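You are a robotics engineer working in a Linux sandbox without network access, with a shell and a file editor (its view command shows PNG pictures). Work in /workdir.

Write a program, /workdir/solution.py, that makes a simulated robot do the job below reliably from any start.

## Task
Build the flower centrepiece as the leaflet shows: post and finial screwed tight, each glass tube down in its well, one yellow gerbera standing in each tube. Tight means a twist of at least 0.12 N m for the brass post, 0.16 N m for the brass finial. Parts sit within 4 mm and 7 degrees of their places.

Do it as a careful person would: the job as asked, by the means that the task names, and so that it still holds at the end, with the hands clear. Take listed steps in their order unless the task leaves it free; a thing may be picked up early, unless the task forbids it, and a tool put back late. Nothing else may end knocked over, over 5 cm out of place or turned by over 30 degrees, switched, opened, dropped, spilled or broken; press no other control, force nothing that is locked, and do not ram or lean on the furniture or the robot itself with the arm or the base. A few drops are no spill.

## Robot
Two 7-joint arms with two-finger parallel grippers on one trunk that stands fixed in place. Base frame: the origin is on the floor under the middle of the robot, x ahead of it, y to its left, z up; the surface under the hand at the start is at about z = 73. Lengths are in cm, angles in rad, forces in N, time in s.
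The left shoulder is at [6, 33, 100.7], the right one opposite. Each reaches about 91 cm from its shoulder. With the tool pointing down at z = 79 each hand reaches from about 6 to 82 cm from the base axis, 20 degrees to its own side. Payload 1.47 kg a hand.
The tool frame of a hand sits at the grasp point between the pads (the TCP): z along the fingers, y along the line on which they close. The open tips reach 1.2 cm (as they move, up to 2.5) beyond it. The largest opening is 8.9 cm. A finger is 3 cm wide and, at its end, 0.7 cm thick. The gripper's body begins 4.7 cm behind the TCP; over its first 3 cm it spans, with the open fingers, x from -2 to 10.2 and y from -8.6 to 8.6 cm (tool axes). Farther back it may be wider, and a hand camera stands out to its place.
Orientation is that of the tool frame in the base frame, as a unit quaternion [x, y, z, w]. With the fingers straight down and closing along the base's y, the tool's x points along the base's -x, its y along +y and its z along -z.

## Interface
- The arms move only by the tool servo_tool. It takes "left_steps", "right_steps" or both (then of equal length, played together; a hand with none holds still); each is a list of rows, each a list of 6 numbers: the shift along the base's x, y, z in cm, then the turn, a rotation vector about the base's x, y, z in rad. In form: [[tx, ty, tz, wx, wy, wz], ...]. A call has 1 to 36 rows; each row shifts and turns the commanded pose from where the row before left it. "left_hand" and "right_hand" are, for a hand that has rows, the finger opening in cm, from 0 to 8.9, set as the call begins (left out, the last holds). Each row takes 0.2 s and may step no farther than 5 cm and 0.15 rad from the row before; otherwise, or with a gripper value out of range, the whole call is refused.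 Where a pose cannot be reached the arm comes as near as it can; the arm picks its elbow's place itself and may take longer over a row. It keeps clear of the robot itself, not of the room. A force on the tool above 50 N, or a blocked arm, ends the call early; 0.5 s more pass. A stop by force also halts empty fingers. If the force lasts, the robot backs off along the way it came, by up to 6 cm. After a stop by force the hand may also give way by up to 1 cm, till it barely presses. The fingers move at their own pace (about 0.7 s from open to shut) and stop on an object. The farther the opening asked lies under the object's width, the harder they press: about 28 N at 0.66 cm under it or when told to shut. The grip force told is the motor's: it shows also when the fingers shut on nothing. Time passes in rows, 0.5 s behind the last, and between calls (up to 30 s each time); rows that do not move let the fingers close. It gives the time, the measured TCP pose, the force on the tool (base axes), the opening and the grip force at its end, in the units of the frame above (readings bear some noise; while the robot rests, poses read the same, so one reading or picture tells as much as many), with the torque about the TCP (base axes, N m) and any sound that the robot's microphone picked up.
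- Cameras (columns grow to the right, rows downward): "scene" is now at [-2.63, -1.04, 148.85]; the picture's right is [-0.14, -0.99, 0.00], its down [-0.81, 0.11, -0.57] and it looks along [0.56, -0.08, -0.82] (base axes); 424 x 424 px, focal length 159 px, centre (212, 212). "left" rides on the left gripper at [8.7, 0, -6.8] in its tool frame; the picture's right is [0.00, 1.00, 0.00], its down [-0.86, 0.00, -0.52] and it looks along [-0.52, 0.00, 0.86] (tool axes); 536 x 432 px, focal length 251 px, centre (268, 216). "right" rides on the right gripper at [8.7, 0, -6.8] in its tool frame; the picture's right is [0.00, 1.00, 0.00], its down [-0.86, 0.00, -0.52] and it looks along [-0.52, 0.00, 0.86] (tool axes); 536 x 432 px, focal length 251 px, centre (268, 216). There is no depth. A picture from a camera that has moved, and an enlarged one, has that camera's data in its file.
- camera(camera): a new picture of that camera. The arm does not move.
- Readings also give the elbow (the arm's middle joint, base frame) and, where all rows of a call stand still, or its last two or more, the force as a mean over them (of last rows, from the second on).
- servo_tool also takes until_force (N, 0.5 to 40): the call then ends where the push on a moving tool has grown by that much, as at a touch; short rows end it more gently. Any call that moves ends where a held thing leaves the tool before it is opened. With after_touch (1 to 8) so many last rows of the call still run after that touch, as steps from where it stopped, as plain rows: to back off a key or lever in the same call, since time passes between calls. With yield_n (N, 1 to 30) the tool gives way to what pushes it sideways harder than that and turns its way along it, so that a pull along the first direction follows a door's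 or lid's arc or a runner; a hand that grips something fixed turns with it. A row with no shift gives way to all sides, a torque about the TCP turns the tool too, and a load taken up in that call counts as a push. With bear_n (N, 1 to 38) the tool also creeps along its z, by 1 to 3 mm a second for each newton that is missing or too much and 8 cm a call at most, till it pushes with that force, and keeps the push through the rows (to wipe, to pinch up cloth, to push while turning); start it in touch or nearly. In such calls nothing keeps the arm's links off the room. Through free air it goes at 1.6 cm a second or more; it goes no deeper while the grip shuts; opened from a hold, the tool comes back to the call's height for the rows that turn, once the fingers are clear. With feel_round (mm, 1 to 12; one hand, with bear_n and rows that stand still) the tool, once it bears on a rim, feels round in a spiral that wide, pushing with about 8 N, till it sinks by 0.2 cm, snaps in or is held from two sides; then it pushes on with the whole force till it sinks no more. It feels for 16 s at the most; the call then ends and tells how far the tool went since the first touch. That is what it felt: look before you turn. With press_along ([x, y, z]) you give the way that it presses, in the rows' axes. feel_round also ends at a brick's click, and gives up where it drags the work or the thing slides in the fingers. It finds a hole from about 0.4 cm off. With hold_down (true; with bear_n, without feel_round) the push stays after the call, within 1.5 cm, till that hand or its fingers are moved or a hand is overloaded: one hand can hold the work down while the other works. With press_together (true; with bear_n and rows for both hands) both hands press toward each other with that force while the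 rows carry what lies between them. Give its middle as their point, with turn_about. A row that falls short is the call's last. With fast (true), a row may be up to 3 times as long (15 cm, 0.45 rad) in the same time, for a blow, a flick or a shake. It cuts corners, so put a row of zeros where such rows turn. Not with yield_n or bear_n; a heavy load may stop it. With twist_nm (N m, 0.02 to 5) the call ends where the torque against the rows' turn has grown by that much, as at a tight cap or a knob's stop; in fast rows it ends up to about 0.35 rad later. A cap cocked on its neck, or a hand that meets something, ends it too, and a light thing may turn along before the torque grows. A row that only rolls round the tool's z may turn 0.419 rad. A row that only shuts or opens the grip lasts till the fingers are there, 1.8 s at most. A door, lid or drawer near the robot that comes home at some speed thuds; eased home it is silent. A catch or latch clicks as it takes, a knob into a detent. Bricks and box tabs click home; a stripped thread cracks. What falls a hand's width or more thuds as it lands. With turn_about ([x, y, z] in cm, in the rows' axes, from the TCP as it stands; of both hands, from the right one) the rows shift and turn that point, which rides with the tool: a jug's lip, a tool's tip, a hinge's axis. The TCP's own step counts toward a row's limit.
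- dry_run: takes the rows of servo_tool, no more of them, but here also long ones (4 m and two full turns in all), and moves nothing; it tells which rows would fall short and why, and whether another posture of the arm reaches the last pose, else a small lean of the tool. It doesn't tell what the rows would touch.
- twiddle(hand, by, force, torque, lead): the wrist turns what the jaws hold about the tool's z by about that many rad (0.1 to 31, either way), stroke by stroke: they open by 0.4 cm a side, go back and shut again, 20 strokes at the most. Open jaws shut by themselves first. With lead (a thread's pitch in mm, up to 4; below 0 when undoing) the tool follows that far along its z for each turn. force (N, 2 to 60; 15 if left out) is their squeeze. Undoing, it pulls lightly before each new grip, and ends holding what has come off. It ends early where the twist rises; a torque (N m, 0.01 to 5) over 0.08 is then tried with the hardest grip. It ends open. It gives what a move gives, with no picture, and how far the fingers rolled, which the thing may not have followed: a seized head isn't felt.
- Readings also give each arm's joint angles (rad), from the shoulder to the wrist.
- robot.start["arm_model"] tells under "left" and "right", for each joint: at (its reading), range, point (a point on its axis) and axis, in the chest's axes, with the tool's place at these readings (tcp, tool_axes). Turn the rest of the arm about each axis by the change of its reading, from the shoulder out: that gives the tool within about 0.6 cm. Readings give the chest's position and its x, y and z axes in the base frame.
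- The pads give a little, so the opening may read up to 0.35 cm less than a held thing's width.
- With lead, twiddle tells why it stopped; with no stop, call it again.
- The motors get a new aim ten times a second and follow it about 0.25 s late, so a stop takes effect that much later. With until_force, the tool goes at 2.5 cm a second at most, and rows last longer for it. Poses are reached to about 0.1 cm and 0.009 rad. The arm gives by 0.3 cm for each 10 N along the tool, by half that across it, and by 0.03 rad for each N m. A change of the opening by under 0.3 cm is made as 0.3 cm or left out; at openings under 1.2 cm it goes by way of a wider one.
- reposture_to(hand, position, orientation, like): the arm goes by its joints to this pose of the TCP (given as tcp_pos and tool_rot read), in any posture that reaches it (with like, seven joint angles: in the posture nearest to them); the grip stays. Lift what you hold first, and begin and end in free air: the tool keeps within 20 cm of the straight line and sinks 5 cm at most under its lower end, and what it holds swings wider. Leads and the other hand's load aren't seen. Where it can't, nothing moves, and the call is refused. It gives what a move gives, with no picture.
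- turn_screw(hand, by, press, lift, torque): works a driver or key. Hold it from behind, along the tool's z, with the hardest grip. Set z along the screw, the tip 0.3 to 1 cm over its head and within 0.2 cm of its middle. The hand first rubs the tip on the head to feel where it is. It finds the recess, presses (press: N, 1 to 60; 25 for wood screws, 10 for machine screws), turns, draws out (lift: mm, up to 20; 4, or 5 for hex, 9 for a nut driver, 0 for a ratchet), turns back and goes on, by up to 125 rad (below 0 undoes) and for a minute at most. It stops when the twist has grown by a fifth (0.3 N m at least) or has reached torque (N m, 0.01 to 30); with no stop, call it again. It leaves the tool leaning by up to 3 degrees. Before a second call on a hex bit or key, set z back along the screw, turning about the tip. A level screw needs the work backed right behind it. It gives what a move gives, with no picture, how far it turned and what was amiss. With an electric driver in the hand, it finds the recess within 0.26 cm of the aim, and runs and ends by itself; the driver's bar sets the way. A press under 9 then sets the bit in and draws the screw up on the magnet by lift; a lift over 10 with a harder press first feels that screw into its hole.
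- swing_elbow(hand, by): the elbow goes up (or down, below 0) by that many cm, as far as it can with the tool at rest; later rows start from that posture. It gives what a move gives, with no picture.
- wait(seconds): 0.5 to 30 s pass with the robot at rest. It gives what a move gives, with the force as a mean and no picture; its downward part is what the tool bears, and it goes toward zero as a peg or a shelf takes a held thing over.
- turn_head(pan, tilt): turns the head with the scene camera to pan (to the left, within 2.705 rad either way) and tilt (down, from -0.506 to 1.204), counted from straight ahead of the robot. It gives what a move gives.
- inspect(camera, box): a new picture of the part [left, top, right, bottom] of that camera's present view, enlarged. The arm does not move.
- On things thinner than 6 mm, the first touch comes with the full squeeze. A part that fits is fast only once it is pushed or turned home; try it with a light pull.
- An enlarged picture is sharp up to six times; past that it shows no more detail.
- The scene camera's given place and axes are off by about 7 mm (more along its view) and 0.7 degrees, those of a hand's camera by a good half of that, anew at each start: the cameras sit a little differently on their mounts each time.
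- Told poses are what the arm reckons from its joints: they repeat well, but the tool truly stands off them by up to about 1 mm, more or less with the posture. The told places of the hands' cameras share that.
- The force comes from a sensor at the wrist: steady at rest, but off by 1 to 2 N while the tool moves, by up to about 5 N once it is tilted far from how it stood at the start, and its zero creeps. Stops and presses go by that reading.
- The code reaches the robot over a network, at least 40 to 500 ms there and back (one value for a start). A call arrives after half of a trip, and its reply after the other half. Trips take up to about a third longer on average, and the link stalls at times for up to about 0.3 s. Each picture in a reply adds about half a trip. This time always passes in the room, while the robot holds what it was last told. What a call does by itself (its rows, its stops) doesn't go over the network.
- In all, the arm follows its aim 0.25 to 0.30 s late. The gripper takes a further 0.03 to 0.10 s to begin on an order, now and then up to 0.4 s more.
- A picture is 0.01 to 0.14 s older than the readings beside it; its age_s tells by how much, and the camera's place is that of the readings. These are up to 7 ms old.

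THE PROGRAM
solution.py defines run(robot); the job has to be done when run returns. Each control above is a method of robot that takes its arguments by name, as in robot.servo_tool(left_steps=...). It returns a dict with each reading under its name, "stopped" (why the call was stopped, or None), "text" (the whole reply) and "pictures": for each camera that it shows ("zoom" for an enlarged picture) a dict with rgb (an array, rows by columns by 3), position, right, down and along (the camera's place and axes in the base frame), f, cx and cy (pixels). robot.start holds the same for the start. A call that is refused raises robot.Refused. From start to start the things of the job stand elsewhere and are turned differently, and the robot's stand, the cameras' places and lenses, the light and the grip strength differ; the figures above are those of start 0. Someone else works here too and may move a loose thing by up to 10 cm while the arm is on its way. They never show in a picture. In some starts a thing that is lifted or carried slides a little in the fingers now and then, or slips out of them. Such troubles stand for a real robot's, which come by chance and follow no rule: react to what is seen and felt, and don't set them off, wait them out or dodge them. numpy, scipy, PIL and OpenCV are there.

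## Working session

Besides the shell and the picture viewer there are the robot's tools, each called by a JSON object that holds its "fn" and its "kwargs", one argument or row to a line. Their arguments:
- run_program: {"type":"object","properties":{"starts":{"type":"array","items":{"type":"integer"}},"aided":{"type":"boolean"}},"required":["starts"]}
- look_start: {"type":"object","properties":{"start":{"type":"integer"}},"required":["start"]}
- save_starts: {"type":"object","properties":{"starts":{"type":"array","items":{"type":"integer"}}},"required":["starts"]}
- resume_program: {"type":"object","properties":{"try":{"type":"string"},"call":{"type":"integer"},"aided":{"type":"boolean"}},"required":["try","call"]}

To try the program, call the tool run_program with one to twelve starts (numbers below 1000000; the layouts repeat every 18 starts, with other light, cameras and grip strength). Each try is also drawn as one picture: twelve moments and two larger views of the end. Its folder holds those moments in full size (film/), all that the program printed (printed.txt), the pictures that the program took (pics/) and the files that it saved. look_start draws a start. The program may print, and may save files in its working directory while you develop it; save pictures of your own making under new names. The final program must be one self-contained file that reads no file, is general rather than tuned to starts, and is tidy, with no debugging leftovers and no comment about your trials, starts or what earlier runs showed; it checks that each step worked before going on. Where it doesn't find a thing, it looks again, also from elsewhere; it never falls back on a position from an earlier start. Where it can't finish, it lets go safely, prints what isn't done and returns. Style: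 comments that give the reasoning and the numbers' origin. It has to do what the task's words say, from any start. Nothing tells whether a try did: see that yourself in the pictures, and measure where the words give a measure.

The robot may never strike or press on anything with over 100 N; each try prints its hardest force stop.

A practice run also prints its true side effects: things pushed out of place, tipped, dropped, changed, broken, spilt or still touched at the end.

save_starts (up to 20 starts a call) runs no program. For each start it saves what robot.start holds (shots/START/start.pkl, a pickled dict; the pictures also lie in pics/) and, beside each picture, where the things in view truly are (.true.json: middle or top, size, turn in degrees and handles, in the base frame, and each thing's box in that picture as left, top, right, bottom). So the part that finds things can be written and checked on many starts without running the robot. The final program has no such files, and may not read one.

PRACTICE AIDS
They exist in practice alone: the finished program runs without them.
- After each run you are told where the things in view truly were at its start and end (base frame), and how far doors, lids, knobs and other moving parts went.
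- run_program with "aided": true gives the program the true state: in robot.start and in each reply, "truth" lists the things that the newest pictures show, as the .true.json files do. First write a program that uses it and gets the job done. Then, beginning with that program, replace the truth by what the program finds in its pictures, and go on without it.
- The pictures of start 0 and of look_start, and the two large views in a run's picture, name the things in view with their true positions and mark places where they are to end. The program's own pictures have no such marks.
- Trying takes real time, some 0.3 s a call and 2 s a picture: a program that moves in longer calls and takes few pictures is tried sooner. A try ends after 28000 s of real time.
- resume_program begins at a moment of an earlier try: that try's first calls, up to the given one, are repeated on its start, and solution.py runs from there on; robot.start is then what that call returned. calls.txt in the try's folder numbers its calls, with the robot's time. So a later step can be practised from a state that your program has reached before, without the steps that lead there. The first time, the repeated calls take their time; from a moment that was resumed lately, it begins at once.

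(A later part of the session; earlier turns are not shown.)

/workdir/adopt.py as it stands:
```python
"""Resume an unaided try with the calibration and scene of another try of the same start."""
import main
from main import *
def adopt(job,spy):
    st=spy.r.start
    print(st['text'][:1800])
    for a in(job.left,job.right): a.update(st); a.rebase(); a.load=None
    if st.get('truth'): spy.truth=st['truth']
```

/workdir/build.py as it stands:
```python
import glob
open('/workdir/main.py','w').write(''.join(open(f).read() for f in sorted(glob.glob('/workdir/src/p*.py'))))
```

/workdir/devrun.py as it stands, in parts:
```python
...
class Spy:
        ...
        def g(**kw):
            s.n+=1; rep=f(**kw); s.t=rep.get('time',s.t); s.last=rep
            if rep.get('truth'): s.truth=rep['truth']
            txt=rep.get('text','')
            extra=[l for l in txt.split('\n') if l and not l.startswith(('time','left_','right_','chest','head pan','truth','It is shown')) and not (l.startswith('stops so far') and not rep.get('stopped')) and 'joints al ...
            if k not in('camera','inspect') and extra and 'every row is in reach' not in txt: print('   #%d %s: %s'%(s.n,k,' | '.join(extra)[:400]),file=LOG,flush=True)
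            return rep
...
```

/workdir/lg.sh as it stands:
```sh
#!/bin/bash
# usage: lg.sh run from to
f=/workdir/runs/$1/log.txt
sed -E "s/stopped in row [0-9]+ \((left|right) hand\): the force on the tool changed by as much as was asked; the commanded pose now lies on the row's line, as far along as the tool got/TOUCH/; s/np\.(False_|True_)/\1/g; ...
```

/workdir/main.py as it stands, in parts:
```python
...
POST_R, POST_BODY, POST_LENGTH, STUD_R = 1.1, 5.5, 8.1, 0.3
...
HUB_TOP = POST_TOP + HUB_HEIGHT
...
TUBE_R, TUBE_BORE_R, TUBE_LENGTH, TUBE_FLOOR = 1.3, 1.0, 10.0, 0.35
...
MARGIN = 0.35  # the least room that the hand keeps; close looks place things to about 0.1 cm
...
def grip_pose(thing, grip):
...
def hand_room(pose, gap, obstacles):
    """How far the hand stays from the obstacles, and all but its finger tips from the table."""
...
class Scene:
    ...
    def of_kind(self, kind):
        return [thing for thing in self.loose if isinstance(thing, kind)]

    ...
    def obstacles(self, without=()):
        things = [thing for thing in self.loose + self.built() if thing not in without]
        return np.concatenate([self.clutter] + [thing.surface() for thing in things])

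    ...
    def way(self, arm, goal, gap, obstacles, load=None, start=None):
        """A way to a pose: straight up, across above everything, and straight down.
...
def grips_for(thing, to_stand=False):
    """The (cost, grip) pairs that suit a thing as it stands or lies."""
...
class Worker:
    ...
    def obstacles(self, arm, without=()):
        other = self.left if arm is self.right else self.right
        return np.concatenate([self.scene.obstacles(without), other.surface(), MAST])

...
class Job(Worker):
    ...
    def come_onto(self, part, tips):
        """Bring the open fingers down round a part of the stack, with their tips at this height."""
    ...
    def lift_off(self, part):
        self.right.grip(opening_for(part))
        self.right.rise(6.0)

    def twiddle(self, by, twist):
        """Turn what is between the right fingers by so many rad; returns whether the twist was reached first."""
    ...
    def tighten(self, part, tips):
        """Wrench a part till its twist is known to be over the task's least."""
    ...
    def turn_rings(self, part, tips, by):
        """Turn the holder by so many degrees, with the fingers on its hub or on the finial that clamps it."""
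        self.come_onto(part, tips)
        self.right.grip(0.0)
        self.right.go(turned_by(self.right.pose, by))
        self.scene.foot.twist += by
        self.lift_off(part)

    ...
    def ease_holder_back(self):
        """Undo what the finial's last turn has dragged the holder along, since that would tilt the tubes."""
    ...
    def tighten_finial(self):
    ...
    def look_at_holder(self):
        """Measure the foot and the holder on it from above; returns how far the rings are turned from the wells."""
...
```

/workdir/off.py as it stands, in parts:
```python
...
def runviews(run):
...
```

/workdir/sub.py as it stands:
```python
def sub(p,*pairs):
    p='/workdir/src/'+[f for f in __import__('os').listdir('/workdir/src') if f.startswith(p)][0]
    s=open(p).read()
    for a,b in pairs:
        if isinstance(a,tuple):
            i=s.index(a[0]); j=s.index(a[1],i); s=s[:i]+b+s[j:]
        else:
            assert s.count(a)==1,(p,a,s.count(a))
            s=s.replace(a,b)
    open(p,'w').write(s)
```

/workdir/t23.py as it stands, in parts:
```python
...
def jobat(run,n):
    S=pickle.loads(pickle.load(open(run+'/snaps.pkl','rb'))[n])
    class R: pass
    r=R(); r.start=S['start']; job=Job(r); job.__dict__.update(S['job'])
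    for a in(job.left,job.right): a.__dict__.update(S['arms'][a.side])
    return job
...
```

```bash
cd /workdir; for f in $(grep -l "twiddle -1.5" runs/0[3-6]*/log.txt); do echo $f; grep -E " twiddle | wrench | foot \[" $f | grep -v "^   " | grep -B3 -A9 "twiddle -1.5" | sed -E 's/ +/ /g; s/\[[^]]*\] TRUE.*//; s/the twist at the wrist rose to the torque asked for/ROSE/; s/(\.[0-9][0-9])[0-9]+/\1/g' | cut -c1-130; done | head -90; echo; for f in runs/05[34]*/log.txt; do grep "^END" $f | grep -o "hol r[^;]*" | awk '{printf "%s ",$4}'; done
```

```text
runs/033_start45/log.txt
#314 t730 v52 twiddle 31.0 0.06 ROSE 9.44 [ 52.35 -12.56 84.46 1.14 -0.45 1.15] 
#319 t736 v53 foot [ 52.39 -12.43 73. ] 22.6 -6.03 
#322 t740 v54 foot [ 52.37 -12.46 73. ] 22.5 -5.91 
#326 t754 v54 twiddle -1.5 0.3 None -1.50 [ 52.36 -12.51 85.09 86.11 0.01 -0.16] 
#331 t761 v55 foot [ 52.4 -12.49 73. ] 22.6 -6.06 
#334 t766 v56 foot [ 52.38 -12.48 73. ] 22.6 -5.99 
#345 t782 v57 foot [ 52.4 -12.52 73. ] 22.6 0.02 
#348 t787 v58 foot [ 52.39 -12.51 73. ] 22.5 0.12 
#354 t845 v58 twiddle 31.0 0.06 ROSE 10.82 [ 52.36 -12.53 85.4 -36.36 -0.15 -0.29] 
#359 t852 v59 foot [ 52.38 -12.48 73. ] 22.5 1.81 
#362 t856 v60 foot [ 52.37 -12.5 73. ] 22.5 1.72 
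#366 t870 v60 twiddle -1.5 0.3 None -1.50 [ 52.37 -12.54 85.09 86.11 0.09 -0.24] 
#371 t877 v61 foot [ 52.39 -12.56 73. ] 22.5 1.84 
#374 t882 v62 foot [ 52.39 -12.52 73. ] 22.4 1.77 
#386 t900 v63 foot [ 52.4 -12.55 73. ] 22.6 -0.11 
#389 t904 v64 foot [ 52.41 -12.54 73. ] 22.6 -0.03 
#393 t926 v64 twiddle 31.0 0.06 ROSE 1.08 [ 52.37 -12.57 85.44 -82.46 -0.31 0.18] 
#398 t934 v65 foot [ 52.43 -12.51 73. ] 22.6 -0.04 
#401 t938 v66 foot [ 52.39 -12.5 73. ] 22.6 -0.11 
#442 t991 v66 wrench [0.03 0.04 0.04 0.06 0.06 0.07 0.09 0.09 0.13 0.16 0.19 0.2 0.24 0.28 0.28 0.25 0.22 0.18] [ 0.9 -0.2 0.3] 
#447 t998 v67 foot [ 52.41 -12.48 73. ] 22.5 -2.06 
runs/042_start44/log.txt
#362 t923 v57 twiddle 31.0 0.06 ROSE 3.17 [ 58.31 -15.84 85.06 -5.05 -0.26 0.68] 
#367 t930 v58 foot [ 58.4 -15.95 73. ] 71.0 8.05 
#370 t934 v59 foot [ 58.4 -15.91 73. ] 71.0 8.00 
#374 t948 v59 twiddle -1.5 0.3 None -1.50 [ 58.39 -15.85 85.15 86.03 0.16 0.01] 
#379 t956 v60 foot [ 58.4 -15.93 73. ] 71.1 8.05 
#382 t961 v61 foot [ 58.4 -15.89 73. ] 71.1 7.93 
#392 t977 v62 foot [ 58.39 -15.95 73. ] 71.1 0.09 
#395 t982 v63 foot [ 58.41 -15.91 73. ] 70.8 0.32 
#402 t1008 v63 twiddle 31.0 0.06 ROSE 1.1 [ 58.39 -15.86 85.5 -67.32 -0.16 0.03] 
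#407 t1016 v64 foot [ 58.39 -15.96 73. ] 71.2 -0.03 
#410 t1021 v65 foot [ 58.39 -15.91 73. ] 70.8 0.32 
#452 t1079 v65 wrench [0.07 0.07 0.07 0.1 0.1 0.11 0.11 0.11 0.13 0.17 0.21 0.22 0.26 0.22 0.19 0.21 0.18 0.13] [ 1.1 -0.3 -0.1] 
#457 t1087 v66 foot [ 58.36 -16. 73. ] 70.7 -7.78 
runs/042_start59/log.txt
#320 t823 v51 twiddle 31.0 0.06 ROSE 3.21 [54.65 -7.18 85.07 1.95 0.01 0.34] 
#325 t830 v52 foot [54.62 -7.13 73. ] 49.0 2.77 
#328 t834 v53 foot [54.65 -7.08 73. ] 49.0 2.82 
#332 t849 v53 twiddle -1.5 0.3 None -1.50 [54.66 -7.11 85.11 86.03 0.16 0.01] 
#337 t856 v54 foot [54.61 -7.11 73. ] 49.1 2.68 
#340 t861 v55 foot [54.63 -7.11 73. ] 48.9 2.90 
#350 t877 v56 foot [54.62 -7.11 73. ] 48.9 -0.23 
#353 t882 v57 foot [54.64 -7.11 73. ] 48.9 -0.22 
#357 t902 v57 twiddle 31.0 0.06 ROSE 1.1 [ 54.7 -7.15 85.47 -71.93 -0.12 -0.23] 
#362 t911 v58 foot [54.62 -7.12 73. ] 48.9 -0.25 
#365 t916 v59 foot [54.62 -7.12 73. ] 48.9 -0.22 
#409 t976 v59 wrench [0.04 0.05 0.06 0.07 0.08 0.09 0.1 0.14 0.12 0.09 0.07 0.08 0.12 0.15 0.15 0.2 0.23 0.25] [0.1 0.4 0.3] 
#414 t984 v60 foot [54.62 -7.12 73. ] 48.6 -3.68 
runs/042_start60/log.txt
#347 t822 v51 twiddle 31.0 0.06 ROSE 0.01 [50.34 -9.06 85.52 0.46 0.23 0.11] 
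#352 t828 v52 foot [50.3 -9.1 73. ] 64.1 5.78 
#355 t832 v53 foot [50.33 -9.06 73. ] 64.2 5.63 
#360 t848 v53 twiddle -1.5 0.3 None -1.50 [50.33 -9.07 85.07 86.19 0.08 0.08] 
#365 t856 v54 foot [50.3 -9.09 73. ] 64.1 19.44 
#368 t861 v55 foot [50.34 -9.09 73. ] 64.2 19.41 
#381 t882 v56 foot [50.29 -9.08 73. ] 64.1 -0.32 
#384 t887 v57 foot [50.34 -9.08 73. ] 64.2 -0.43 
#391 t913 v57 twiddle 31.0 0.06 ROSE 0.71 [50.39 -9.07 85.47 7.91 0.21 -0.24] 
#396 t919 v58 foot [50.3 -9.08 73. ] 64.1 19.77 
#399 t924 v59 foot [50.31 -9.07 73. ] 64.1 19.76 
#404 t939 v59 twiddle -1.5 0.3 None -1.50 [50.25 -9.08 85.11 85.95 -0.4 -0.1 ] 
#409 t947 v60 foot [50.31 -9.11 73. ] 64.2 33.10 
#412 t951 v61 foot [50.33 -9.11 73. ] 64.3 33.05 
#425 t973 v62 foot [50.29 -9.08 73. ] 64.1 0.38 
#428 t978 v63 foot [50.32 -9.09 73. ] 64.2 0.29 
#435 t1002 v63 twiddle 31.0 0.06 ROSE 0.71 [50.33 -9.1 85.39 6.07 -0.01 -0.23] 
#440 t1009 v64 foot [50.3 -9.07 73. ] 64.1 18.69 
#443 t1014 v65 foot [50.31 -9.07 73. ] 64.1 18.71 
#487 t1072 v65 wrench [0.09 0.12 0.12 0.12 0.15 0.13 0.18 0.16 0.23 0.14 0.14 0.09 0.11 0.04 0.14 0.18 0.19 0.17] [ 0.4 -0.2 -0.4]
#569 t1225 v89 foot [50.3 -9.08 73. ] 64.0 -0.00 
#574 t1244 v89 twiddle 31.0 0.06 ROSE 0.0 [50.33 -9.08 85.5 0. 0. 0.11] 
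#579 t1251 v90 foot [50.3 -9.07 73. ] 63.9 3.00 
#582 t1255 v91 foot [50.31 -9.07 73. ] 64.0 2.88 
#586 t1270 v91 twiddle -1.5 0.3 None -1.50 [50.35 -9.09 85.12 85.79 -0.08 -0.08] 
#591 t1278 v92 foot [50.29 -9.09 73. ] 63.9 16.81 
#594 t1282 v93 foot [50.32 -9.09 73. ] 64.0 16.78 
#606 t1301 v94 foot [50.31 -9.08 73. ] 63.9 0.02 
#609 t1307 v95 foot [50.32 -9.08 73. ] 64.1 -0.12 
#616 t1332 v95 twiddle 31.0 0.06 ROSE 0.71 [50.36 -9.1 85.45 5.84 -0.33 0.36] 
#621 t1338 v96 foot [50.3 -9.08 73. ] 64.0 20.08 
#624 t1343 v97 foot [50.3 -9.08 73. ] 63.9 20.10 
#631 t1361 v97 twiddle -1.5 0.3 None -1.50 [50.35 -9.08 85.11 85.63 -0.15 -0.33] 
#636 t1368 v98 foot [50.3 -9.11 73. ] 64.0 32.45 
#639 t1373 v99 foot [50.31 -9.09 73. ] 64.2 32.33 
#650 t1391 v100 foot [50.31 -9.1 73. ] 63.9 0.44 
#653 t1396 v101 foot [50.31 -9.06 73. ] 63.9 0.44 
#660 t1421 v101 twiddle 31.0 0.06 ROSE 0.71 [50.31 -9.07 85.51 7.57 -0.1 0.24] 
#665 t1427 v102 foot [50.3 -9.06 73. ] 63.9 21.24 

y0 y0 y0 y0 y-1 y0 y0 y0 y0 y0 y0 y31 y0 y0 y3 y-1 y0 y0 y-1 y-1 y-5 y0 y0 y1 
```

```bash
cd /workdir; python3 - <<'E'
from sub import sub
sub('p8',(('''        twist = self.look_at_holder()
        if twist < -2.0:''','    def tighten_finial'),'''        dragged = twist = self.look_at_holder()
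        # The post gives way before the finial does.  It loses 0.006 N m a degree, and has 0.09 to spare.
        goal = min(dragged + 10.0, 0.0)
        for play in (0.0, 3.0, 6.0):  # the pads give a little before anything turns
            if twist > goal - 2.0:
                return
            self.turn_rings(Finial, HUB_TOP + 0.8, goal - twist + play)
            twist = self.look_at_holder()
        if twist < dragged + 1.0:  # the rings have stayed, so it was the finial after all
            self.tighten(Finial, HUB_TOP + 0.8)

'''),
('''self.twiddle(-1.5, 0.08)  # any more twist would be tried with the hardest grip''','''self.twiddle(-1.5, UNDOING_TWIST)'''),
('''FIRST_TWIST = 0.05
''','''FIRST_TWIST = 0.05
UNDOING_TWIST = 0.15  # more than a finial takes that barely binds, less than the post under it
'''))
E
python3 build.py; cat > solution.py <<'E'
import sys; sys.path.insert(0,'/workdir')
import devrun, adopt, main, re
from main import *
def hook(job,spy,note):
    adopt.adopt(job,spy)
    look=job.look_at_holder
    def look2():
        t=look(); T=spy.truth; g=lambda k:[t['yaw'] for t in T if k in t['name']]
        print('#0   truth foot',g('foot'),'holder',g('holder'),'post',g('post'),'finial',g('finial'),file=devrun.LOG); return t
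    job.look_at_holder=look2
    def build():
        job.lift_off(Finial)
        if spy.r.start['time']<900: job.tighten_finial()
        else:
            job.ease_holder_back()
            job.come_onto(Finial, HUB_TOP + 0.9); job.twiddle(-1.5, UNDOING_TWIST); job.lift_off(Finial); look2()
            job.tighten(Finial, HUB_TOP + 0.8); look2()
    job.build=build
def run(robot):
    devrun.run(robot, hook, resume=('061_start87',313))
E
```

```text
(no output)
```

{"fn": "resume_program", "kwargs": {
  "try": "060_start87",
  "call": 459,
  "aided": true
}}

```text
start 87: the program ran to its end; ended at 1065 s after 137 calls; force stops 0; side effects: none; picture: runs/063_start87/film.png
truly, at the start (base frame, cm): marble foot middle [43.1, -21.2, 74.5], turned 1.0 degrees; five-ring tube holder middle [53.0, -60.4, 73.8], turned 175.0 degrees; glass flower tube middle [59.0, -23.1, 78.0], turned -60.0 degrees; glass flower tube middle [32.3, -54.1, 78.0], turned -66.0 degrees; glass flower tube middle [67.2, -30.0, 78.0], turned -135.0 degrees; glass flower tube middle [61.7, -10.6, 78.0], turned 92.0 degrees; glass flower tube middle [68.6, -42.3, 78.0], turned 114.0 degrees; yellow silk gerbera middle [36.7, -1.0, 75.9], turned -57.0 degrees; yellow silk gerbera middle [40.2, 6.3, 75.9], turned 123.0 degrees; yellow silk gerbera middle [47.2, 2.3, 75.9], turned -57.0 degrees; yellow silk gerbera middle [50.7, 9.6, 75.9], turned 123.0 degrees; yellow silk gerbera middle [57.7, 5.5, 75.9], turned -57.0 degrees; brass post middle [56.8, -44.5, 74.1], turned 180.0 degrees; brass finial middle [40.0, -59.2, 74.4], turned -82.0 degrees; wooden flower rest middle [46.3, 5.1, 74.6], turned -73.0 degrees; wooden tube stand middle [49.0, -37.8,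 73.8], turned -90.0 degrees
truly, at the end (base frame, cm): marble foot middle [43.1, -21.2, 74.5], turned 1.0 degrees; five-ring tube holder middle [42.7, -20.9, 81.1], turned 145.0 degrees; glass flower tube middle [59.0, -23.1, 78.0], turned -60.0 degrees; glass flower tube middle [32.3, -54.1, 78.0], turned -66.0 degrees; glass flower tube middle [67.2, -30.0, 78.0], turned -135.0 degrees; glass flower tube middle [61.7, -10.6, 78.0], turned 92.0 degrees; glass flower tube middle [68.6, -42.3, 78.0], turned 114.0 degrees; yellow silk gerbera middle [36.7, -1.0, 75.9], turned -57.0 degrees; yellow silk gerbera middle [40.2, 6.3, 75.9], turned 123.0 degrees; yellow silk gerbera middle [47.2, 2.3, 75.9], turned -57.0 degrees; yellow silk gerbera middle [50.7, 9.6, 75.9], turned 123.0 degrees; yellow silk gerbera middle [57.7, 5.5, 75.9], turned -57.0 degrees; brass finial middle [43.1, -21.2, 83.3], turned -159.0 degrees; wooden tube stand middle [49.0, -37.8, 73.8], turned -90.0 degrees; spinner crank middle [37.5, 36.9, 74.4], turned -90.0 degrees; brake button middle [36.5, 46.0, 74.2], turned -90.0 degrees
time: 870.5
left_tcp_pos: [39.99, 39.57, 108.01]
left_tool_rot: [1.0, -0.001, -0.002, 0.001]
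left_force: [0.4, -0.1, -0.1]
left_mean force: [0.27, -0.09, -0.03]
left_torque: [0.03, 0.05, 0.0]
left_finger_gap: 8.88
left_finger_force: 0.0
left_joint angles: [-0.141, -0.443, -0.04, 2.143, -0.016, 1.447, -0.176]
left_elbow: [-1.81, 32.09, 129.41]
right_tcp_pos: [43.03, -21.18, 85.0]
right_tool_rot: [0.999, 0.035, 0.004, -0.004]
right_force: [0.1, -0.2, 0.2]
right_mean force: [0.05, -0.33, 0.18]
right_torque: [0.05, 0.01, 0.0]
right_finger_gap: 4.4
right_finger_force: 0.1
right_joint angles: [0.162, -0.087, 0.147, 2.512, 0.026, 0.709, 0.218]
right_elbow: [8.4, -31.79, 130.29]
chest position: [0.01, 0.0, 100.69]
chest axes: [[1.0, 0.0, 0.0], [0.0, 1.0, 0.0], [0.0, 0.0, 1.0]]
head pan, tilt: [-0.332, 0.942]
fingers rolled: 7.662
strokes: 5
stopped: the twist at the wrist rose to the torque asked for
calls 448 pictures 10 time 1064 cpu 7
```

{"fn": "resume_program", "kwargs": {
  "try": "060_start87",
  "call": 544,
  "aided": true
}}

```text
start 87: the program ran to its end; ended at 1145 s after 129 calls; force stops 0; side effects: none; picture: runs/064_start87/film.png
truly, at the start (base frame, cm): marble foot middle [43.1, -21.2, 74.5], turned 1.0 degrees; five-ring tube holder middle [53.0, -60.4, 73.8], turned 175.0 degrees; glass flower tube middle [59.0, -23.1, 78.0], turned -60.0 degrees; glass flower tube middle [32.3, -54.1, 78.0], turned -66.0 degrees; glass flower tube middle [67.2, -30.0, 78.0], turned -135.0 degrees; glass flower tube middle [61.7, -10.6, 78.0], turned 92.0 degrees; glass flower tube middle [68.6, -42.3, 78.0], turned 114.0 degrees; yellow silk gerbera middle [36.7, -1.0, 75.9], turned -57.0 degrees; yellow silk gerbera middle [40.2, 6.3, 75.9], turned 123.0 degrees; yellow silk gerbera middle [47.2, 2.3, 75.9], turned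 -57.0 degrees; yellow silk gerbera middle [50.7, 9.6, 75.9], turned 123.0 degrees; yellow silk gerbera middle [57.7, 5.5, 75.9], turned -57.0 degrees; brass post middle [56.8, -44.5, 74.1], turned 180.0 degrees; brass finial middle [40.0, -59.2, 74.4], turned -82.0 degrees; wooden flower rest middle [46.3, 5.1, 74.6], turned -73.0 degrees; wooden tube stand middle [49.0, -37.8, 73.8], turned -90.0 degrees
truly, at the end (base frame, cm): marble foot middle [43.1, -21.2, 74.5], turned 0.0 degrees; five-ring tube holder middle [42.7, -20.9, 81.1], turned 141.0 degrees; glass flower tube middle [59.0, -23.1, 78.0], turned -60.0 degrees; glass flower tube middle [32.3, -54.1, 78.0], turned -66.0 degrees; glass flower tube middle [67.2, -30.0, 78.0], turned -135.0 degrees; glass flower tube middle [61.7, -10.6, 78.0], turned 92.0 degrees; glass flower tube middle [68.6, -42.3, 78.0], turned 114.0 degrees; yellow silk gerbera middle [36.7, -1.0, 75.9], turned -57.0 degrees; yellow silk gerbera middle [40.2, 6.3, 75.9], turned 123.0 degrees; yellow silk gerbera middle [47.2, 2.3, 75.9], turned -57.0 degrees; yellow silk gerbera middle [50.7, 9.6, 75.9], turned 123.0 degrees; yellow silk gerbera middle [57.7, 5.5, 75.9], turned -57.0 degrees; brass finial middle [43.1, -21.2, 83.3], turned -163.0 degrees; wooden tube stand middle [49.0, -37.8, 73.8], turned -90.0 degrees; brake button middle [36.5, 46.0, 74.2], turned -90.0 degrees; spinner crank middle [37.5, 36.9, 74.4], turned -90.0 degrees
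time: 977.5
left_tcp_pos: [39.99, 39.58, 108.01]
left_tool_rot: [1.0, -0.001, -0.002, 0.001]
left_force: [0.1, 0.1, 0.0]
left_mean force: [0.15, 0.08, -0.01]
left_torque: [0.0, 0.01, 0.0]
left_finger_gap: 8.88
left_finger_force: 0.0
left_joint angles: [-0.141, -0.443, -0.04, 2.143, -0.016, 1.447, -0.176]
left_elbow: [-1.81, 32.09, 129.41]
right_tcp_pos: [43.01, -21.13, 85.18]
right_tool_rot: [0.71, -0.705, 0.002, -0.003]
right_force: [2.1, 2.7, 0.4]
right_mean force: [2.08, 2.56, 0.31]
right_torque: [0.06, -0.02, 0.28]
right_finger_gap: 2.96
right_finger_force: 28.3
right_joint angles: [0.04, -0.094, 0.272, 2.508, 0.037, 0.717, 1.847]
right_elbow: [8.2, -31.49, 130.29]
chest position: [0.02, 0.01, 100.69]
chest axes: [[1.0, 0.0, -0.0001], [0.0, 1.0, -0.0001], [0.0001, 0.0001, 1.0]]
head pan, tilt: [-0.332, 0.942]
calls 440 pictures 11 time 1144 cpu 9
```

```bash
cd /workdir; for f in runs/06[34]*/log.txt; do echo $f; grep -E " twiddle | wrench | foot \[|truth" $f | grep -v "^   " | sed -E 's/ +/ /g; s/\[[^]]*\] TRUE.*//; s/the twist at the wrist rose to the torque asked for/ROSE/; s/(\.[0-9][0-9])[0-9]+/\1/g' | cut -c1-200; done
```

```text
runs/063_start87/log.txt
#318 t875 v1 foot [ 42.97 -21.24 73. ] 0.9 -2.83 
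#323 t892 v1 twiddle 31.0 0.05 ROSE 0.0 [ 43.01 -21.15 85.45 -0.46 -0.11 -0. ] 
#328 t897 v2 foot [ 42.94 -21.27 73. ] 1.5 -3.41 
#0 truth foot [1.0] holder [142.0] post [-80.0] finial [-133.0]
#331 t901 v3 foot [ 42.99 -21.24 73. ] 0.9 -2.88 
#338 t917 v3 twiddle -1.5 0.15 None -1.50 [ 43.02 -21.22 85.29 85.79 -0.09 0.24] 
#343 t923 v4 foot [ 42.96 -21.25 73. ] 1.6 -3.58 
#0 truth foot [1.0] holder [142.0] post [-80.0] finial [-48.0]
#346 t927 v5 foot [ 42.99 -21.24 73. ] 0.8 -2.74 
#359 t943 v6 foot [ 42.91 -21.21 73. ] 1.2 0.40 
#0 truth foot [1.0] holder [145.0] post [-80.0] finial [-44.0]
#362 t946 v7 foot [ 42.96 -21.2 73. ] 1.2 0.44 
#368 t968 v7 twiddle 31.0 0.05 ROSE 1.08 [ 43.04 -21.21 85.47 -80.34 0.09 0.07] 
#373 t975 v8 foot [ 42.95 -21.24 73. ] 1.2 0.43 
#0 truth foot [1.0] holder [145.0] post [-80.0] finial [-126.0]
#376 t979 v9 foot [ 42.99 -21.25 73. ] 1.1 0.45 
#381 t997 v9 twiddle 31.0 0.05 ROSE 0.0 [ 43.03 -21.19 85.18 -0.23 -0.11 -0. ] 
#443 t1056 v9 wrench [0.07 0.06 0.08 0.1 0.12 0.17 0.22 0.21 0.21 0.19 0.17 0.15 0.12 0.05 0.15 0.22 0.26 0.29 0.29 0.26 0.24 0.21 0.18 0.19 0.12 0.11 0.14 0.23 0.31 0.29] [1.2 2. 0. ] 
#448 t1064 v10 foot [ 42.94 -21.24 73. ] 0.9 0.13 
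#0 truth foot [1.0] holder [145.0] post [-80.0] finial [-159.0]
runs/064_start87/log.txt
#318 t985 v1 foot [ 42.91 -21.3 73. ] 1.3 -3.77 
#0 truth foot [1.0] holder [141.0] post [-80.0] finial [-159.0]
#321 t989 v2 foot [ 43. -21.28 73. ] 0.4 -3.00 
#334 t1004 v3 foot [ 42.94 -21.29 73. ] 1.3 -3.81 
#0 truth foot [1.0] holder [141.0] post [-80.0] finial [-159.0]
#337 t1008 v4 foot [ 42.98 -21.3 73. ] 0.4 -2.96 
#350 t1024 v5 foot [ 42.93 -21.28 73. ] 1.1 -2.09 
#0 truth foot [1.0] holder [143.0] post [-79.0] finial [-157.0]
#353 t1028 v6 foot [ 42.97 -21.29 73. ] 0.6 -1.68 
#366 t1044 v7 foot [ 42.93 -21.32 73. ] 1.4 -1.37 
#0 truth foot [1.0] holder [144.0] post [-78.0] finial [-156.0]
#369 t1047 v8 foot [ 42.98 -21.28 73. ] 0.4 -0.57 
#376 t1068 v8 twiddle -1.5 0.15 ROSE 0.0 [ 42.94 -21.22 85.26 4.36 -0.12 -0.22] 
#381 t1073 v9 foot [ 42.91 -21.3 73. ] 1.3 -3.68 
#0 truth foot [1.0] holder [141.0] post [-80.0] finial [-159.0]
#384 t1077 v10 foot [ 42.99 -21.3 73. ] 0.5 -3.01 
#391 t1096 v10 twiddle 31.0 0.05 ROSE 0.0 [ 42.94 -21.25 85.18 0.46 0.12 0.34] 
#435 t1138 v10 wrench [0.29 0.24 0.23 0.21 0.19 0.11 0.04 0.14 0.23 0.31 0.3 0.28 0.26 0.25 0.18 0.2 0.15 0.08 0.17 0.28 0.33] [1.3 1.7 0.3] 
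#440 t1144 v11 foot [ 42.93 -21.32 73. ] 0.9 -3.82 
#0 truth foot [0.0] holder [141.0] post [-80.0] finial [-163.0]
```

```bash
cd /workdir; sed -i 's/    print(st\[.text.\]\[:1800\])\n//' adopt.py; sed -i '/print(st/d' adopt.py; cat > solution.py <<'E'
import sys; sys.path.insert(0,'/workdir')
import devrun, adopt, main, re
from main import *
def hook(job,spy,note):
    adopt.adopt(job,spy)
    job.scene.tubes=set(); job.surveyed=False
def run(robot):
    devrun.run(robot, hook, resume=('061_start88',641), attempts=1)
E
grep -n -E "camera" runs/060_start88/calls.txt | awk -F: '{print $1}' | tr '\n' ' '
```

```text
9 12 15 18 21 24 27 30 33 38 41 44 47 50 53 56 59 62 433 436 439 442 445 448 451 454 457 462 465 468 471 474 477 480 483 486 730 733 736 739 742 745 748 751 754 759 762 765 768 771 774 777 780 783 836 839 842 845 848 851 854 857 860 865 868 871 874 877 880 883 886 889 942 945 948 951 954 957 960 963 966 971 974 977 980 983 986 989 992 995 1048 1051 1054 1057 1060 1063 1066 1069 1072 1077 1080 1083 1086 1089 1092 1095 1098 1101 
```

{"fn": "resume_program", "kwargs": {
  "try": "060_start88",
  "call": 727,
  "aided": true
}}

```text
start 88: the program ran to its end; ended at 1643 s after 124 calls; force stops 0; side effects: none; picture: runs/065_start88/film.png
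truly, at the start (base frame, cm): marble foot middle [52.0, -13.7, 74.5], turned -9.0 degrees; five-ring tube holder middle [59.6, -41.3, 73.8], turned -7.0 degrees; glass flower tube middle [34.5, -2.9, 78.0], turned 128.0 degrees; glass flower tube middle [67.2, -7.1, 78.0], turned -9.0 degrees; glass flower tube middle [36.6, -41.8, 78.0], turned -24.0 degrees; glass flower tube middle [66.5, -17.5, 78.0], turned 24.0 degrees; glass flower tube middle [66.0, -26.9, 78.0], turned 38.0 degrees; yellow silk gerbera middle [43.2, 10.1, 75.9], turned -74.0 degrees; yellow silk gerbera middle [48.7, 16.1, 75.9], turned 106.0 degrees; yellow silk gerbera middle [54.2, 10.1, 75.9], turned -74.0 degrees; yellow silk gerbera middle [59.7, 16.1, 75.9], turned 106.0 degrees; yellow silk gerbera middle [65.2, 10.1, 75.9], turned -74.0 degrees; brass post middle [43.7, -46.8, 74.1], turned -37.0 degrees; brass finial middle [33.8, -13.5, 74.4], turned 47.0 degrees; wooden tube stand middle [49.0, -27.8, 73.8], turned -90.0 degrees; wooden flower rest middle [54.2, 13.1, 74.6], turned -90.0 degrees
truly, at the end (base frame, cm): marble foot middle [51.9, -13.7, 74.5], turned -10.0 degrees; five-ring tube holder middle [52.6, -13.8, 81.1], turned -10.0 degrees; glass flower tube middle [47.8, -9.3, 79.0], turned 128.0 degrees; glass flower tube middle [54.8, -8.4, 79.0], turned 5.0 degrees; glass flower tube middle [46.6, -16.3, 79.0], turned -24.0 degrees; glass flower tube middle [69.5, -22.0, 74.3], turned -167.0 degrees; glass flower tube middle [52.9, -19.6, 79.0], turned -45.0 degrees; yellow silk gerbera middle [43.2, 10.1, 75.9], turned -74.0 degrees; yellow silk gerbera middle [48.7, 16.1, 75.9], turned 106.0 degrees; yellow silk gerbera middle [54.2, 10.1, 75.9], turned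 -74.0 degrees; yellow silk gerbera middle [59.7, 16.1, 75.9], turned 106.0 degrees; yellow silk gerbera middle [65.2, 10.1, 75.9], turned -74.0 degrees; brass post middle [51.9, -13.7, 78.9], turned 13.0 degrees; brass finial middle [51.9, -13.7, 83.3], turned -5.0 degrees; crank knob middle [37.5, 37.0, 74.7], turned -90.0 degrees; spinner crank middle [37.5, 46.9, 74.4], turned -90.0 degrees
Setback: there is no room to take the tube.
Not done: tube 5, flower 1, flower 2, flower 3, flower 4, flower 5, last look.
calls 763 pictures 30 time 1642 cpu 47
```

```bash
cd /workdir; W=330 ./lg.sh 065_start88 | tail -40
```

```text
#704 v19 tube in well 0 [ 0.02 -0.03 -0.06] [0.75 0.79] 
#707 v20 tube in well 1 [-0.01 0.04 -0.06] [0.92 0.88] 
#710 v21 tube in well 2 [-0.01 0. -0.04] [0.94 0.9 ] 
#713 v22 tube in well 3 [ 0.01 0.03 -0.06] [0.96 0.73] 
#716 v23 tube in well 4 [-0.27 -0.24 0.46] [0.21 0.21] 
#720 v24 confirm [ 70.56 -26.79 74.3 ] False 0.46 
#730 v26 ends [ 69.3 -21.9 74.3] [-0.25 0.97 0. ] [np.float32(0.3873062), np.float32(0.12661791)] TRUE [69.5, -22.0, 74.3] yaw -167.0 tilt 90 z [72.7, 75.8]
#730 v26 survey [('flower', ([48.8, 16.3, 75.8]), False), ('flower', ([54.3, 10.1, 75.9]), False), ('flower', ([43.2, 10. , 75.8]), False), ('flower', ([59.8, 16.3, 75.9]), False), ('flower', ([65.2, 10. , 75.9]), False), ('tube', ([ 69.3, -21.9, 74.3]), False_)] 
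#730 v26 STEP tube 5 
#735 v27 see tube [ 68.24 -17.08 74.3 ] [ 0.23 -0.97 0. ] [0.75] TRUE [69.5, -22.0, 74.3] yaw -167.0 tilt 90 z [72.7, 75.8]
#738 v27 lay open right [(([ 60., -41., 74.]), 102), (([ 55., -41., 74.]), 101), (([ 58., -44., 74.]), 98), (([ 51., -41., 74.]), 100), (([ 53., -44., 74.]), 96), (([ 46., -41., 74.]), 99), (([ 49., -44., 74.]), 95), (([ 42., -41., 74.]), 98), (([ 44., -44., 74.]), 93), (([ 58., -37., 74.]), 105), (([ 60., -41., 74.]), -118), ((
#742 v28 see tube [ 68.21 -17.05 74.3 ] [ 0.23 -0.97 0. ] [0.73] TRUE [69.5, -22.0, 74.3] yaw -167.0 tilt 90 z [72.7, 75.8]
#745 v28 lay open left [(([35., -7., 74.]), 152), (([ 37., -17., 74.]), 137), (([37., -1., 74.]), 156), (([35., -7., 74.]), -68), (([ 34., -11., 74.]), -71), (([ 34., -16., 74.]), -78), (([34., -3., 74.]), -62), (([ 37., -17., 74.]), -83), (([40., -5., 74.]), -175), (([35., -7., 74.]), -173), (([ 37., -17., 74.]), 172), (([35., 
#749 v29 see tube [ 68.44 -17.03 74.3 ] [ 0.23 -0.97 0. ] [0.75] TRUE [69.5, -22.0, 74.3] yaw -167.0 tilt 90 z [72.7, 75.8]
#756 v30 see tube [ 68.06 -17.12 74.3 ] [ 0.26 -0.97 0. ] [0.73] TRUE [69.5, -22.0, 74.3] yaw -167.0 tilt 90 z [72.7, 75.8]
#759 v30 PRINT Setback: there is no room to take the tube. 
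#763 v30 PRINT Not done: tube 5, flower 1, flower 2, flower 3, flower 4, flower 5, last look. 
END fin r0.0 z83.3 y5 t0; pos r0.0 z78.9 y23 t0; hol r0.7 z81.1 y0 t0; tub r6.0 z79.0 y138 t0; tub r6.0 z79.0 y15 t0; tub r5.9 z79.0 y-14 t0; tub r19.5 z74.3 y-157 t90; tub r6.0 z79.0 y-35 t0; foo r0.0 z74.5 y0 t0; ger r25.3 z75.9 y-64 t90; ger r30.0 z75.9 y116 t90; ger r23.9 z75.9 y-64 t90; ger r30.8 z75.9 y116 t90; ger r27.3 z
```

```bash
cd /workdir; cat > t34.py <<'E'
from t23 import *
job=jobat('runs/065_start88',730); sc=job.scene
th=sc.of_kind(Tube)[0]; print(th.base,th.axis)
for arm in (job.right,job.left):
    ob=job.obstacles(arm,[th])
    for ts in (True,False):
        G=grips_for(th,ts); out=[]
        for c,g in G:
            p=grip_pose(th,g); r=hand_room(p,g.opening,ob)
            if r>MARGIN:
                w=sc.way(arm,p,g.opening,ob)
                out.append((round(r,2),np.round(g,1).tolist()[:4],p.round(0)[3:5].tolist(),w is not None))
        print(arm.side,ts,len(G),len(out),sum(o[-1] for o in out),out[:6])
c=sc.clutter; k=(c[:,0]>60)&(abs(c[:,1]+22)<16)
xs=np.unique(c[k,0].round(1)); 
for y in np.unique(c[k,1].round(1))[::2]:
    print('%6.1f'%y,' '.join('%3d'%(max(c[k&(abs(c[:,0]-x)<.1)&(abs(c[:,1]-y)<.1),2],default=73)-73) for x in xs))
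print('      ',' '.join('%3d'%x for x in xs))
get,D=runviews('065_start88'); ims=[get(i).rgb[:,:,::-1] for i in (23,24,25,26)]
cv2.imwrite('view/a.png',np.vstack([np.hstack([cv2.resize(i,(536,432)) for i in ims[:2]]),np.hstack([cv2.resize(i,(536,432)) for i in ims[2:]])]))
E
python3 t34.py; grep -n "class Volume" -A95 src/p5*.py
```

```text
[ 68.096 -17.096  74.299] [ 0.246 -0.969 -0.   ]
right True 28 0 0 []
right False 60 6 0 [(np.float64(0.49), [4.3, 2.1, 0.0, 15.0], [-76.0, 15.0], False), (np.float64(0.5), [4.8, 2.2, 0.0, 30.0], [-76.0, 30.0], False), (np.float64(0.79), [4.8, 2.5, 0.0, 30.0], [-76.0, 30.0], False), (np.float64(0.44), [5.3, 2.6, 0.0, 45.0], [-76.0, 45.0], False), (np.float64(0.41), [5.3, 3.0, 0.0, 45.0], [-76.0, 45.0], False), (np.float64(0.49), [4.3, 2.1, 180.0, -15.0], [104.0, -15.0], False)]
left True 28 0 0 []
left False 60 6 0 [(np.float64(0.49), [4.3, 2.1, 0.0, 15.0], [-76.0, 15.0], False), (np.float64(0.5), [4.8, 2.2, 0.0, 30.0], [-76.0, 30.0], False), (np.float64(0.79), [4.8, 2.5, 0.0, 30.0], [-76.0, 30.0], False), (np.float64(0.44), [5.3, 2.6, 0.0, 45.0], [-76.0, 45.0], False), (np.float64(0.41), [5.3, 3.0, 0.0, 45.0], [-76.0, 45.0], False), (np.float64(0.49), [4.3, 2.1, 180.0, -15.0], [104.0, -15.0], False)]
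 -37.2   0   0   0   0   0   1   2   3   5   6   7   8  10  11  12  13  15  16  17  18  20  21  22  23  25  26  27  27
 -35.4   0   0   0   0   0   1   2   3   5   6   7   8  10  11  12  13  15  16  17  18  20  21  22  23  25  26  27  27
 -33.6   0   0   0   0   0   0   2   3   4   5   7   8   9  10  12  13  14  15  17  18  19  21  22  23  24  26  27  27
 -31.8   0   0   0   0   0   0   2   3   4   5   7   8   9  10  12  13  14  15  17  18  19  21  22  23  24  26  27  27
 -30.0   1   1   1   0   0   0   1   2   4   5   6   7   9  10  11  13  14  15  16  18  19  20  21  23  24  25  26  27
 -28.2   4   4   2   1   0   0   1   2   4   5   6   7   9  10  11  13  14  15  16  18  19  20  21  23  24  25  26  27
 -26.4   3   3   2   1   0   0   0   5   6   7   8  10  11  12  13  15  16  17  18  20  21  22  23  25  26  27  27  27
 -24.6   0   0   0   0   0   0   0   5   6   7   9  10  11  13  14  15  16  18  19  20  21  23  24  25  26  27  27  27
 -22.8   0   0   0   0   0   0   4   5   7   8   9  10  12  13  14  15  17  18  19  21  22  23  24  26  27  27  27  27
 -21.0   0   0   0   0   0   0   0   1   2   4   5   6   7   9  10  11  13  14  15  16  18  19  20  21  23  24  25  26
 -19.2   0   0   0   0   0   0   0   1   2   3   5   6   7   8  10  11  12  13  15  16  17  18  20  21  22  23  25  26
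 -17.4   0   0   0   0   0   0   0   0   2   3   4   5   7   8   9  10  12  13  14  15  17  18  19  21  22  23  24  26
 -15.6   0   0   0   0   0   0   0   0   2   3   4   5   7   8   9  10  12  13  14  15  17  18  19  21  22  23  24  26
 -13.8   0   0   0   0   0   0   0   0   1   2   4   5   6   7   9  10  11  13  14  15  16  18  19  20  21  23  24  25
 -12.0   0   0   0   0   0   0   0   0   1   2   3   5   6   7   8  10  11  12  13  15  16  17  18  20  21  22  23  25
 -10.2   0   0   0   0   0   0   0   0   0   2   3   4   5   7   8   9  10  12  13  14  15  17  18  19  21  22  23  24
  -8.4   0   0   0   0   0   0   0   0   0   2   3   4   5   7   8   9  10  12  13  14  15  17  18  19  21  22  23  24
  -6.6   0   0   0   0   0   0   0   0   0   1   2   4   5   6   7   9  10  11  13  14  15  16  18  19  20  21  23  24
        60  61  62  63  64  71  72  73  74  74  75  76  77  78  79  80  81  82  83  83  84  85  86  87  88  89  90  91
107:class Volume:
108-    """The space over the table, with the colours that the survey's pictures give each voxel.
109-
110-    A voxel that all pictures show as gold or green lies in a thing of that
111-    colour; one through which some picture shows the table is empty.
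112-    """
113-
114-    def __init__(self, views, table):
115-        self.plan = Plan(SEARCH_LOW, SEARCH_HIGH, 0.3)
116-        self.levels = np.arange(TABLE + 0.2, TABLE + 13.0, 0.4)
117-        counts = np.zeros((len(self.levels), *self.plan.x.shape, 4), np.float32)
118-        for view in views:
119-            tones = view.tones()
120-            bare = (np.linalg.norm(tones[..., :2] - table[:2], axis=-1) < 0.085) & (tones[..., 2] > table[2] - 0.9)
121-            masks = np.dstack([is_gold(tones), is_green(tones), bare, np.isfinite(tones[..., 0])]).astype(np.float32)
122-            for count, z in zip(counts, self.levels):
123-                count += np.nan_to_num(view.lay(masks, self.plan, z))
124-        gold, green, self.bare, self.seen = np.moveaxis(counts, -1, 0)
125-        self.gold = (gold > 0.7 * self.seen) & (self.seen > 1.5)
126-        self.green = (green > 0.55 * self.seen) & (self.seen > 1.5)
127-
128-    def points(self, mask):
129-        level, row, column = np.nonzero(mask)
130-        return np.c_[self.plan.x[row, column], self.plan.y[row, column], self.levels[level]]
131-
132-    def blobs(self, mask, least):
133-        """The points of each lump that has enough voxels."""
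134-        labels, count = ndimage.label(ndimage.binary_dilation(mask), np.ones((3, 3, 3)))
135-        points = self.points(mask)
136-        lumps = (points[labels[mask] == label] for label in range(1, count + 1))
137-        return [lump for lump in lumps if len(lump) >= least]
138-
139-    def ground(self, things):
140-        """Maps of the bare table and of the height of all that is not one of these things."""
141-        plan = self.plan
142-        bare = self.bare[0] > 0.9
143-        heights = np.cumprod(self.bare < 0.9, axis=0).sum(0) * 0.4
144-        heights[heights > 12.5] = 27.0  # taller than the volume: as tall as a leaflet
145-
146-        # The table reaches as far as its colour does.  What hides its far part is a leaflet,
147-        # which leans back by 36 degrees.
148-        body = ndimage.binary_opening(bare, np.ones((5, 5)))
149-        labels, _ = ndimage.label(body)
150-        body = labels == np.bincount(labels[body]).argmax()
151-        across = body.sum(0) * plan.cell > 8.0
152-        near = np.percentile(np.where(body, plan.x, np.inf).min(0)[across], 20)
153-        on_table = (plan.x > near + 0.6) & ndimage.binary_erosion(across, iterations=3)[None]
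154-        far = np.where(body, plan.x, -np.inf).max(0)
155-        heights = np.where(plan.x > far, np.minimum((plan.x - far) * 1.4, 27.0), heights) * on_table
156-        for thing in things:
157-            footprint = np.ones(plan.x.shape, bool)
158-            points = thing.surface()
159-            footprint[plan.index(points[points[:, 2] < thing.lowest() + 2.2])] = False
160-            under = ndimage.distance_transform_edt(footprint) * plan.cell < 1.0
161-            heights[under] = np.minimum(heights[under], max(thing.lowest() - TABLE - 0.5, 0.0))
162-        return bare & on_table, ndimage.grey_opening(heights, (3, 3))
163-
164-
165-def principal(points):
166-    """The middle of a lump, its long direction, and its extent along that."""
167-    centre = points.mean(0)
168-    direction = np.linalg.svd(points - centre, full_matrices=False)[2][0]
169-    along = (points - centre) @ direction
170-    return centre + direction * (along.max() + along.min()) / 2, direction, float(np.ptp(along))
171-
172-
173-def along_line(points, origin, direction, width):
174-    """Which of the points lie near a line, and how far along it they are."""
175-    along = (points - origin) @ direction
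176-    return np.linalg.norm(points - origin - along[:, None] * direction, axis=1) < width, along
177-
178-
179-def fullest_stretch(points, origin, direction, width):
180-    """Which of the points lie near a line, on that stretch of a stem's length where the most do."""
181-    near, along = along_line(points, origin, direction, width)
182-    if not near.any():
183-        return near
184-    starts = np.sort(along[near])
185-    start = starts[np.argmax(np.searchsorted(starts, starts + STEM_LENGTH) - np.arange(len(starts)))]
186-    return near & (along > start - 0.2) & (along < start + STEM_LENGTH + 0.2)
187-
188-
189-def straight_runs(points, least):
190-    """The straight runs among the points, fullest first.  They may cross each other, and have gaps."""
191-    chance = np.random.default_rng(0)
192-    while len(points) >= least:
193-        ones, others = chance.choice(points, (2, 4000))
194-        span = np.linalg.norm(others - ones, axis=1)
195-        tried = np.nonzero((span > 3.0) & (span < STEM_LENGTH))[0][:400]
196-        stretches = (fullest_stretch(points, ones[k], unit(others[k] - ones[k]), 0.6) for k in tried)
197-        near = max(stretches, key=np.sum, default=0)
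198-        if np.sum(near) < least:
199-            return
200-        near |= fullest_stretch(points, *principal(points[near])[:2], 0.9)
201-        yield points[near]
202-        points = points[~near]
```

View /workdir/view/a.png

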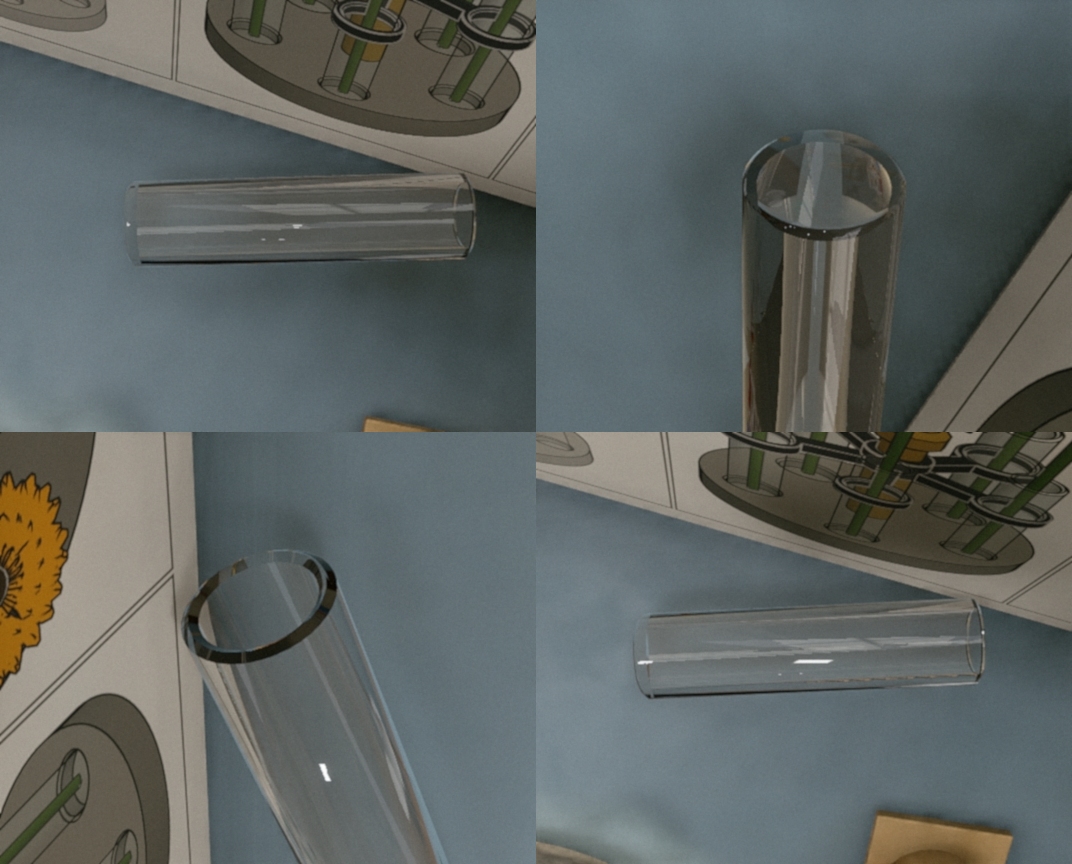

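```bash
cd /workdir; python3 - <<'E'
from sub import sub
sub('p5',('''        far = np.where(body, plan.x, -np.inf).max(0)
''','''        far = ndimage.grey_closing(np.where(body, plan.x, 0.0).max(0), 45)  # straight on behind what lies against it
'''))
sub('p6',('''        middle = POST_BODY / 2 if isinstance(thing, Post) else thing.length / 2
        choices = [(abs(lean) / 60 + abs(shift) / 5, middle + shift + np.cos(np.radians(turn)) * lean / 30, turn, lean)
                   for turn in (0.0, 180.0) for lean in (0.0, 15.0, -15.0, 30.0, 45.0) for shift in (0.0, -1.2, 1.2)]
''','''        # Where one end has rolled against something, the other may still be free.
        half = (POST_BODY if isinstance(thing, Post) else TUBE_LENGTH) / 2
        choices = [(abs(lean) / 60 + abs(shift) / 3, half + shift + np.cos(np.radians(turn)) * lean / 30, turn, lean)
                   for turn in (0.0, 180.0) for lean in (0.0, 15.0, -15.0, 30.0, 45.0)
                   for shift in np.arange(-3.0, 4.0) * 1.25 if abs(shift) < half]
'''))
E
python3 build.py; cat drops.py
```

```text
"""Dev experiments: drop things on purpose and let the program recover."""
import os,re,numpy as np, main
from main import *
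def seed(): 
    m=re.search(r'start(\d+)',os.getcwd()); return int(m[1]) if m else int(abs(hash(os.getcwd()))%1000)
def drop(arm):
    arm.grip(min(arm.gap+1.5,OPEN)); arm.rest(1.0); arm.grip(0.0); arm.check_load()
def loop(kinds):
    def hook(job,spy,note):
        rng=np.random.default_rng(int(spy.start['left_tcp_pos'][0]*1000)+int(spy.start['pictures']['left']['f']*100))
        def build():
            todo=list(kinds); fails=0
            while todo and fails<3:
                try:
                    if not job.surveyed:
                        job.clear_hands(); job.survey(); job.surveyed=True
                    kind=getattr(main,todo[0]); arm=job.right
                    note('STEP',todo[0])
                    keep=job.in_order(kind)
                    lying=[t for t in keep if not t.upright]
                    if kind is Tube and lying:
                        if not (job.stand(arm,lying[0]) or job.lay_open(arm,lying[0])): raise Setback('no room')
                        fails=0; continue
                    job.fetch(arm,kind,lambda load: job.upright_places(load,at_height(job.scene.foot.base,90.)))
                    todo.pop(0); fails=-1
                    if not todo: job.clear_hands(); break
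                    arm.rise(rng.uniform(5,12))
                    arm.go(arm.pose+[0,0,0,0,rng.uniform(0,25),rng.uniform(-10,10)])
                    drop(arm)
                except Setback as e:
                    main.print('Setback',e); job.surveyed=False; fails+=1
        job.build=build
    return hook
def inject(plan):
    """plan: list of (kind name, nth take of that kind, cm of path after which it drops)"""
    def hook(job,spy,note):
        count={}; state=dict(left=None)
        take=job.take
        def take2(arm,thing,*a,**k):
            ok=take(arm,thing,*a,**k)
            if ok:
                count[thing.name]=count.get(thing.name,0)+1
                state['left']=next((d for n,i,d in plan if n==thing.name and i==count[thing.name]),None)
            return ok
        job.take=take2
        go=Arm.go
        def go2(arm,goal,**o):
            if arm.load and state['left'] is not None:
                d=np.linalg.norm(goal[:3]-arm.pose[:3])
                if d>state['left']:
                    go(arm,arm.pose+(goal-arm.pose)*state['left']/d,**o); state['left']=None; note('DROP',arm.load.thing.name,arm.pose.round(1)); drop(arm)
                else: state['left']-=d
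            go(arm,goal,**o)
        Arm.go=go2
    return hook
```

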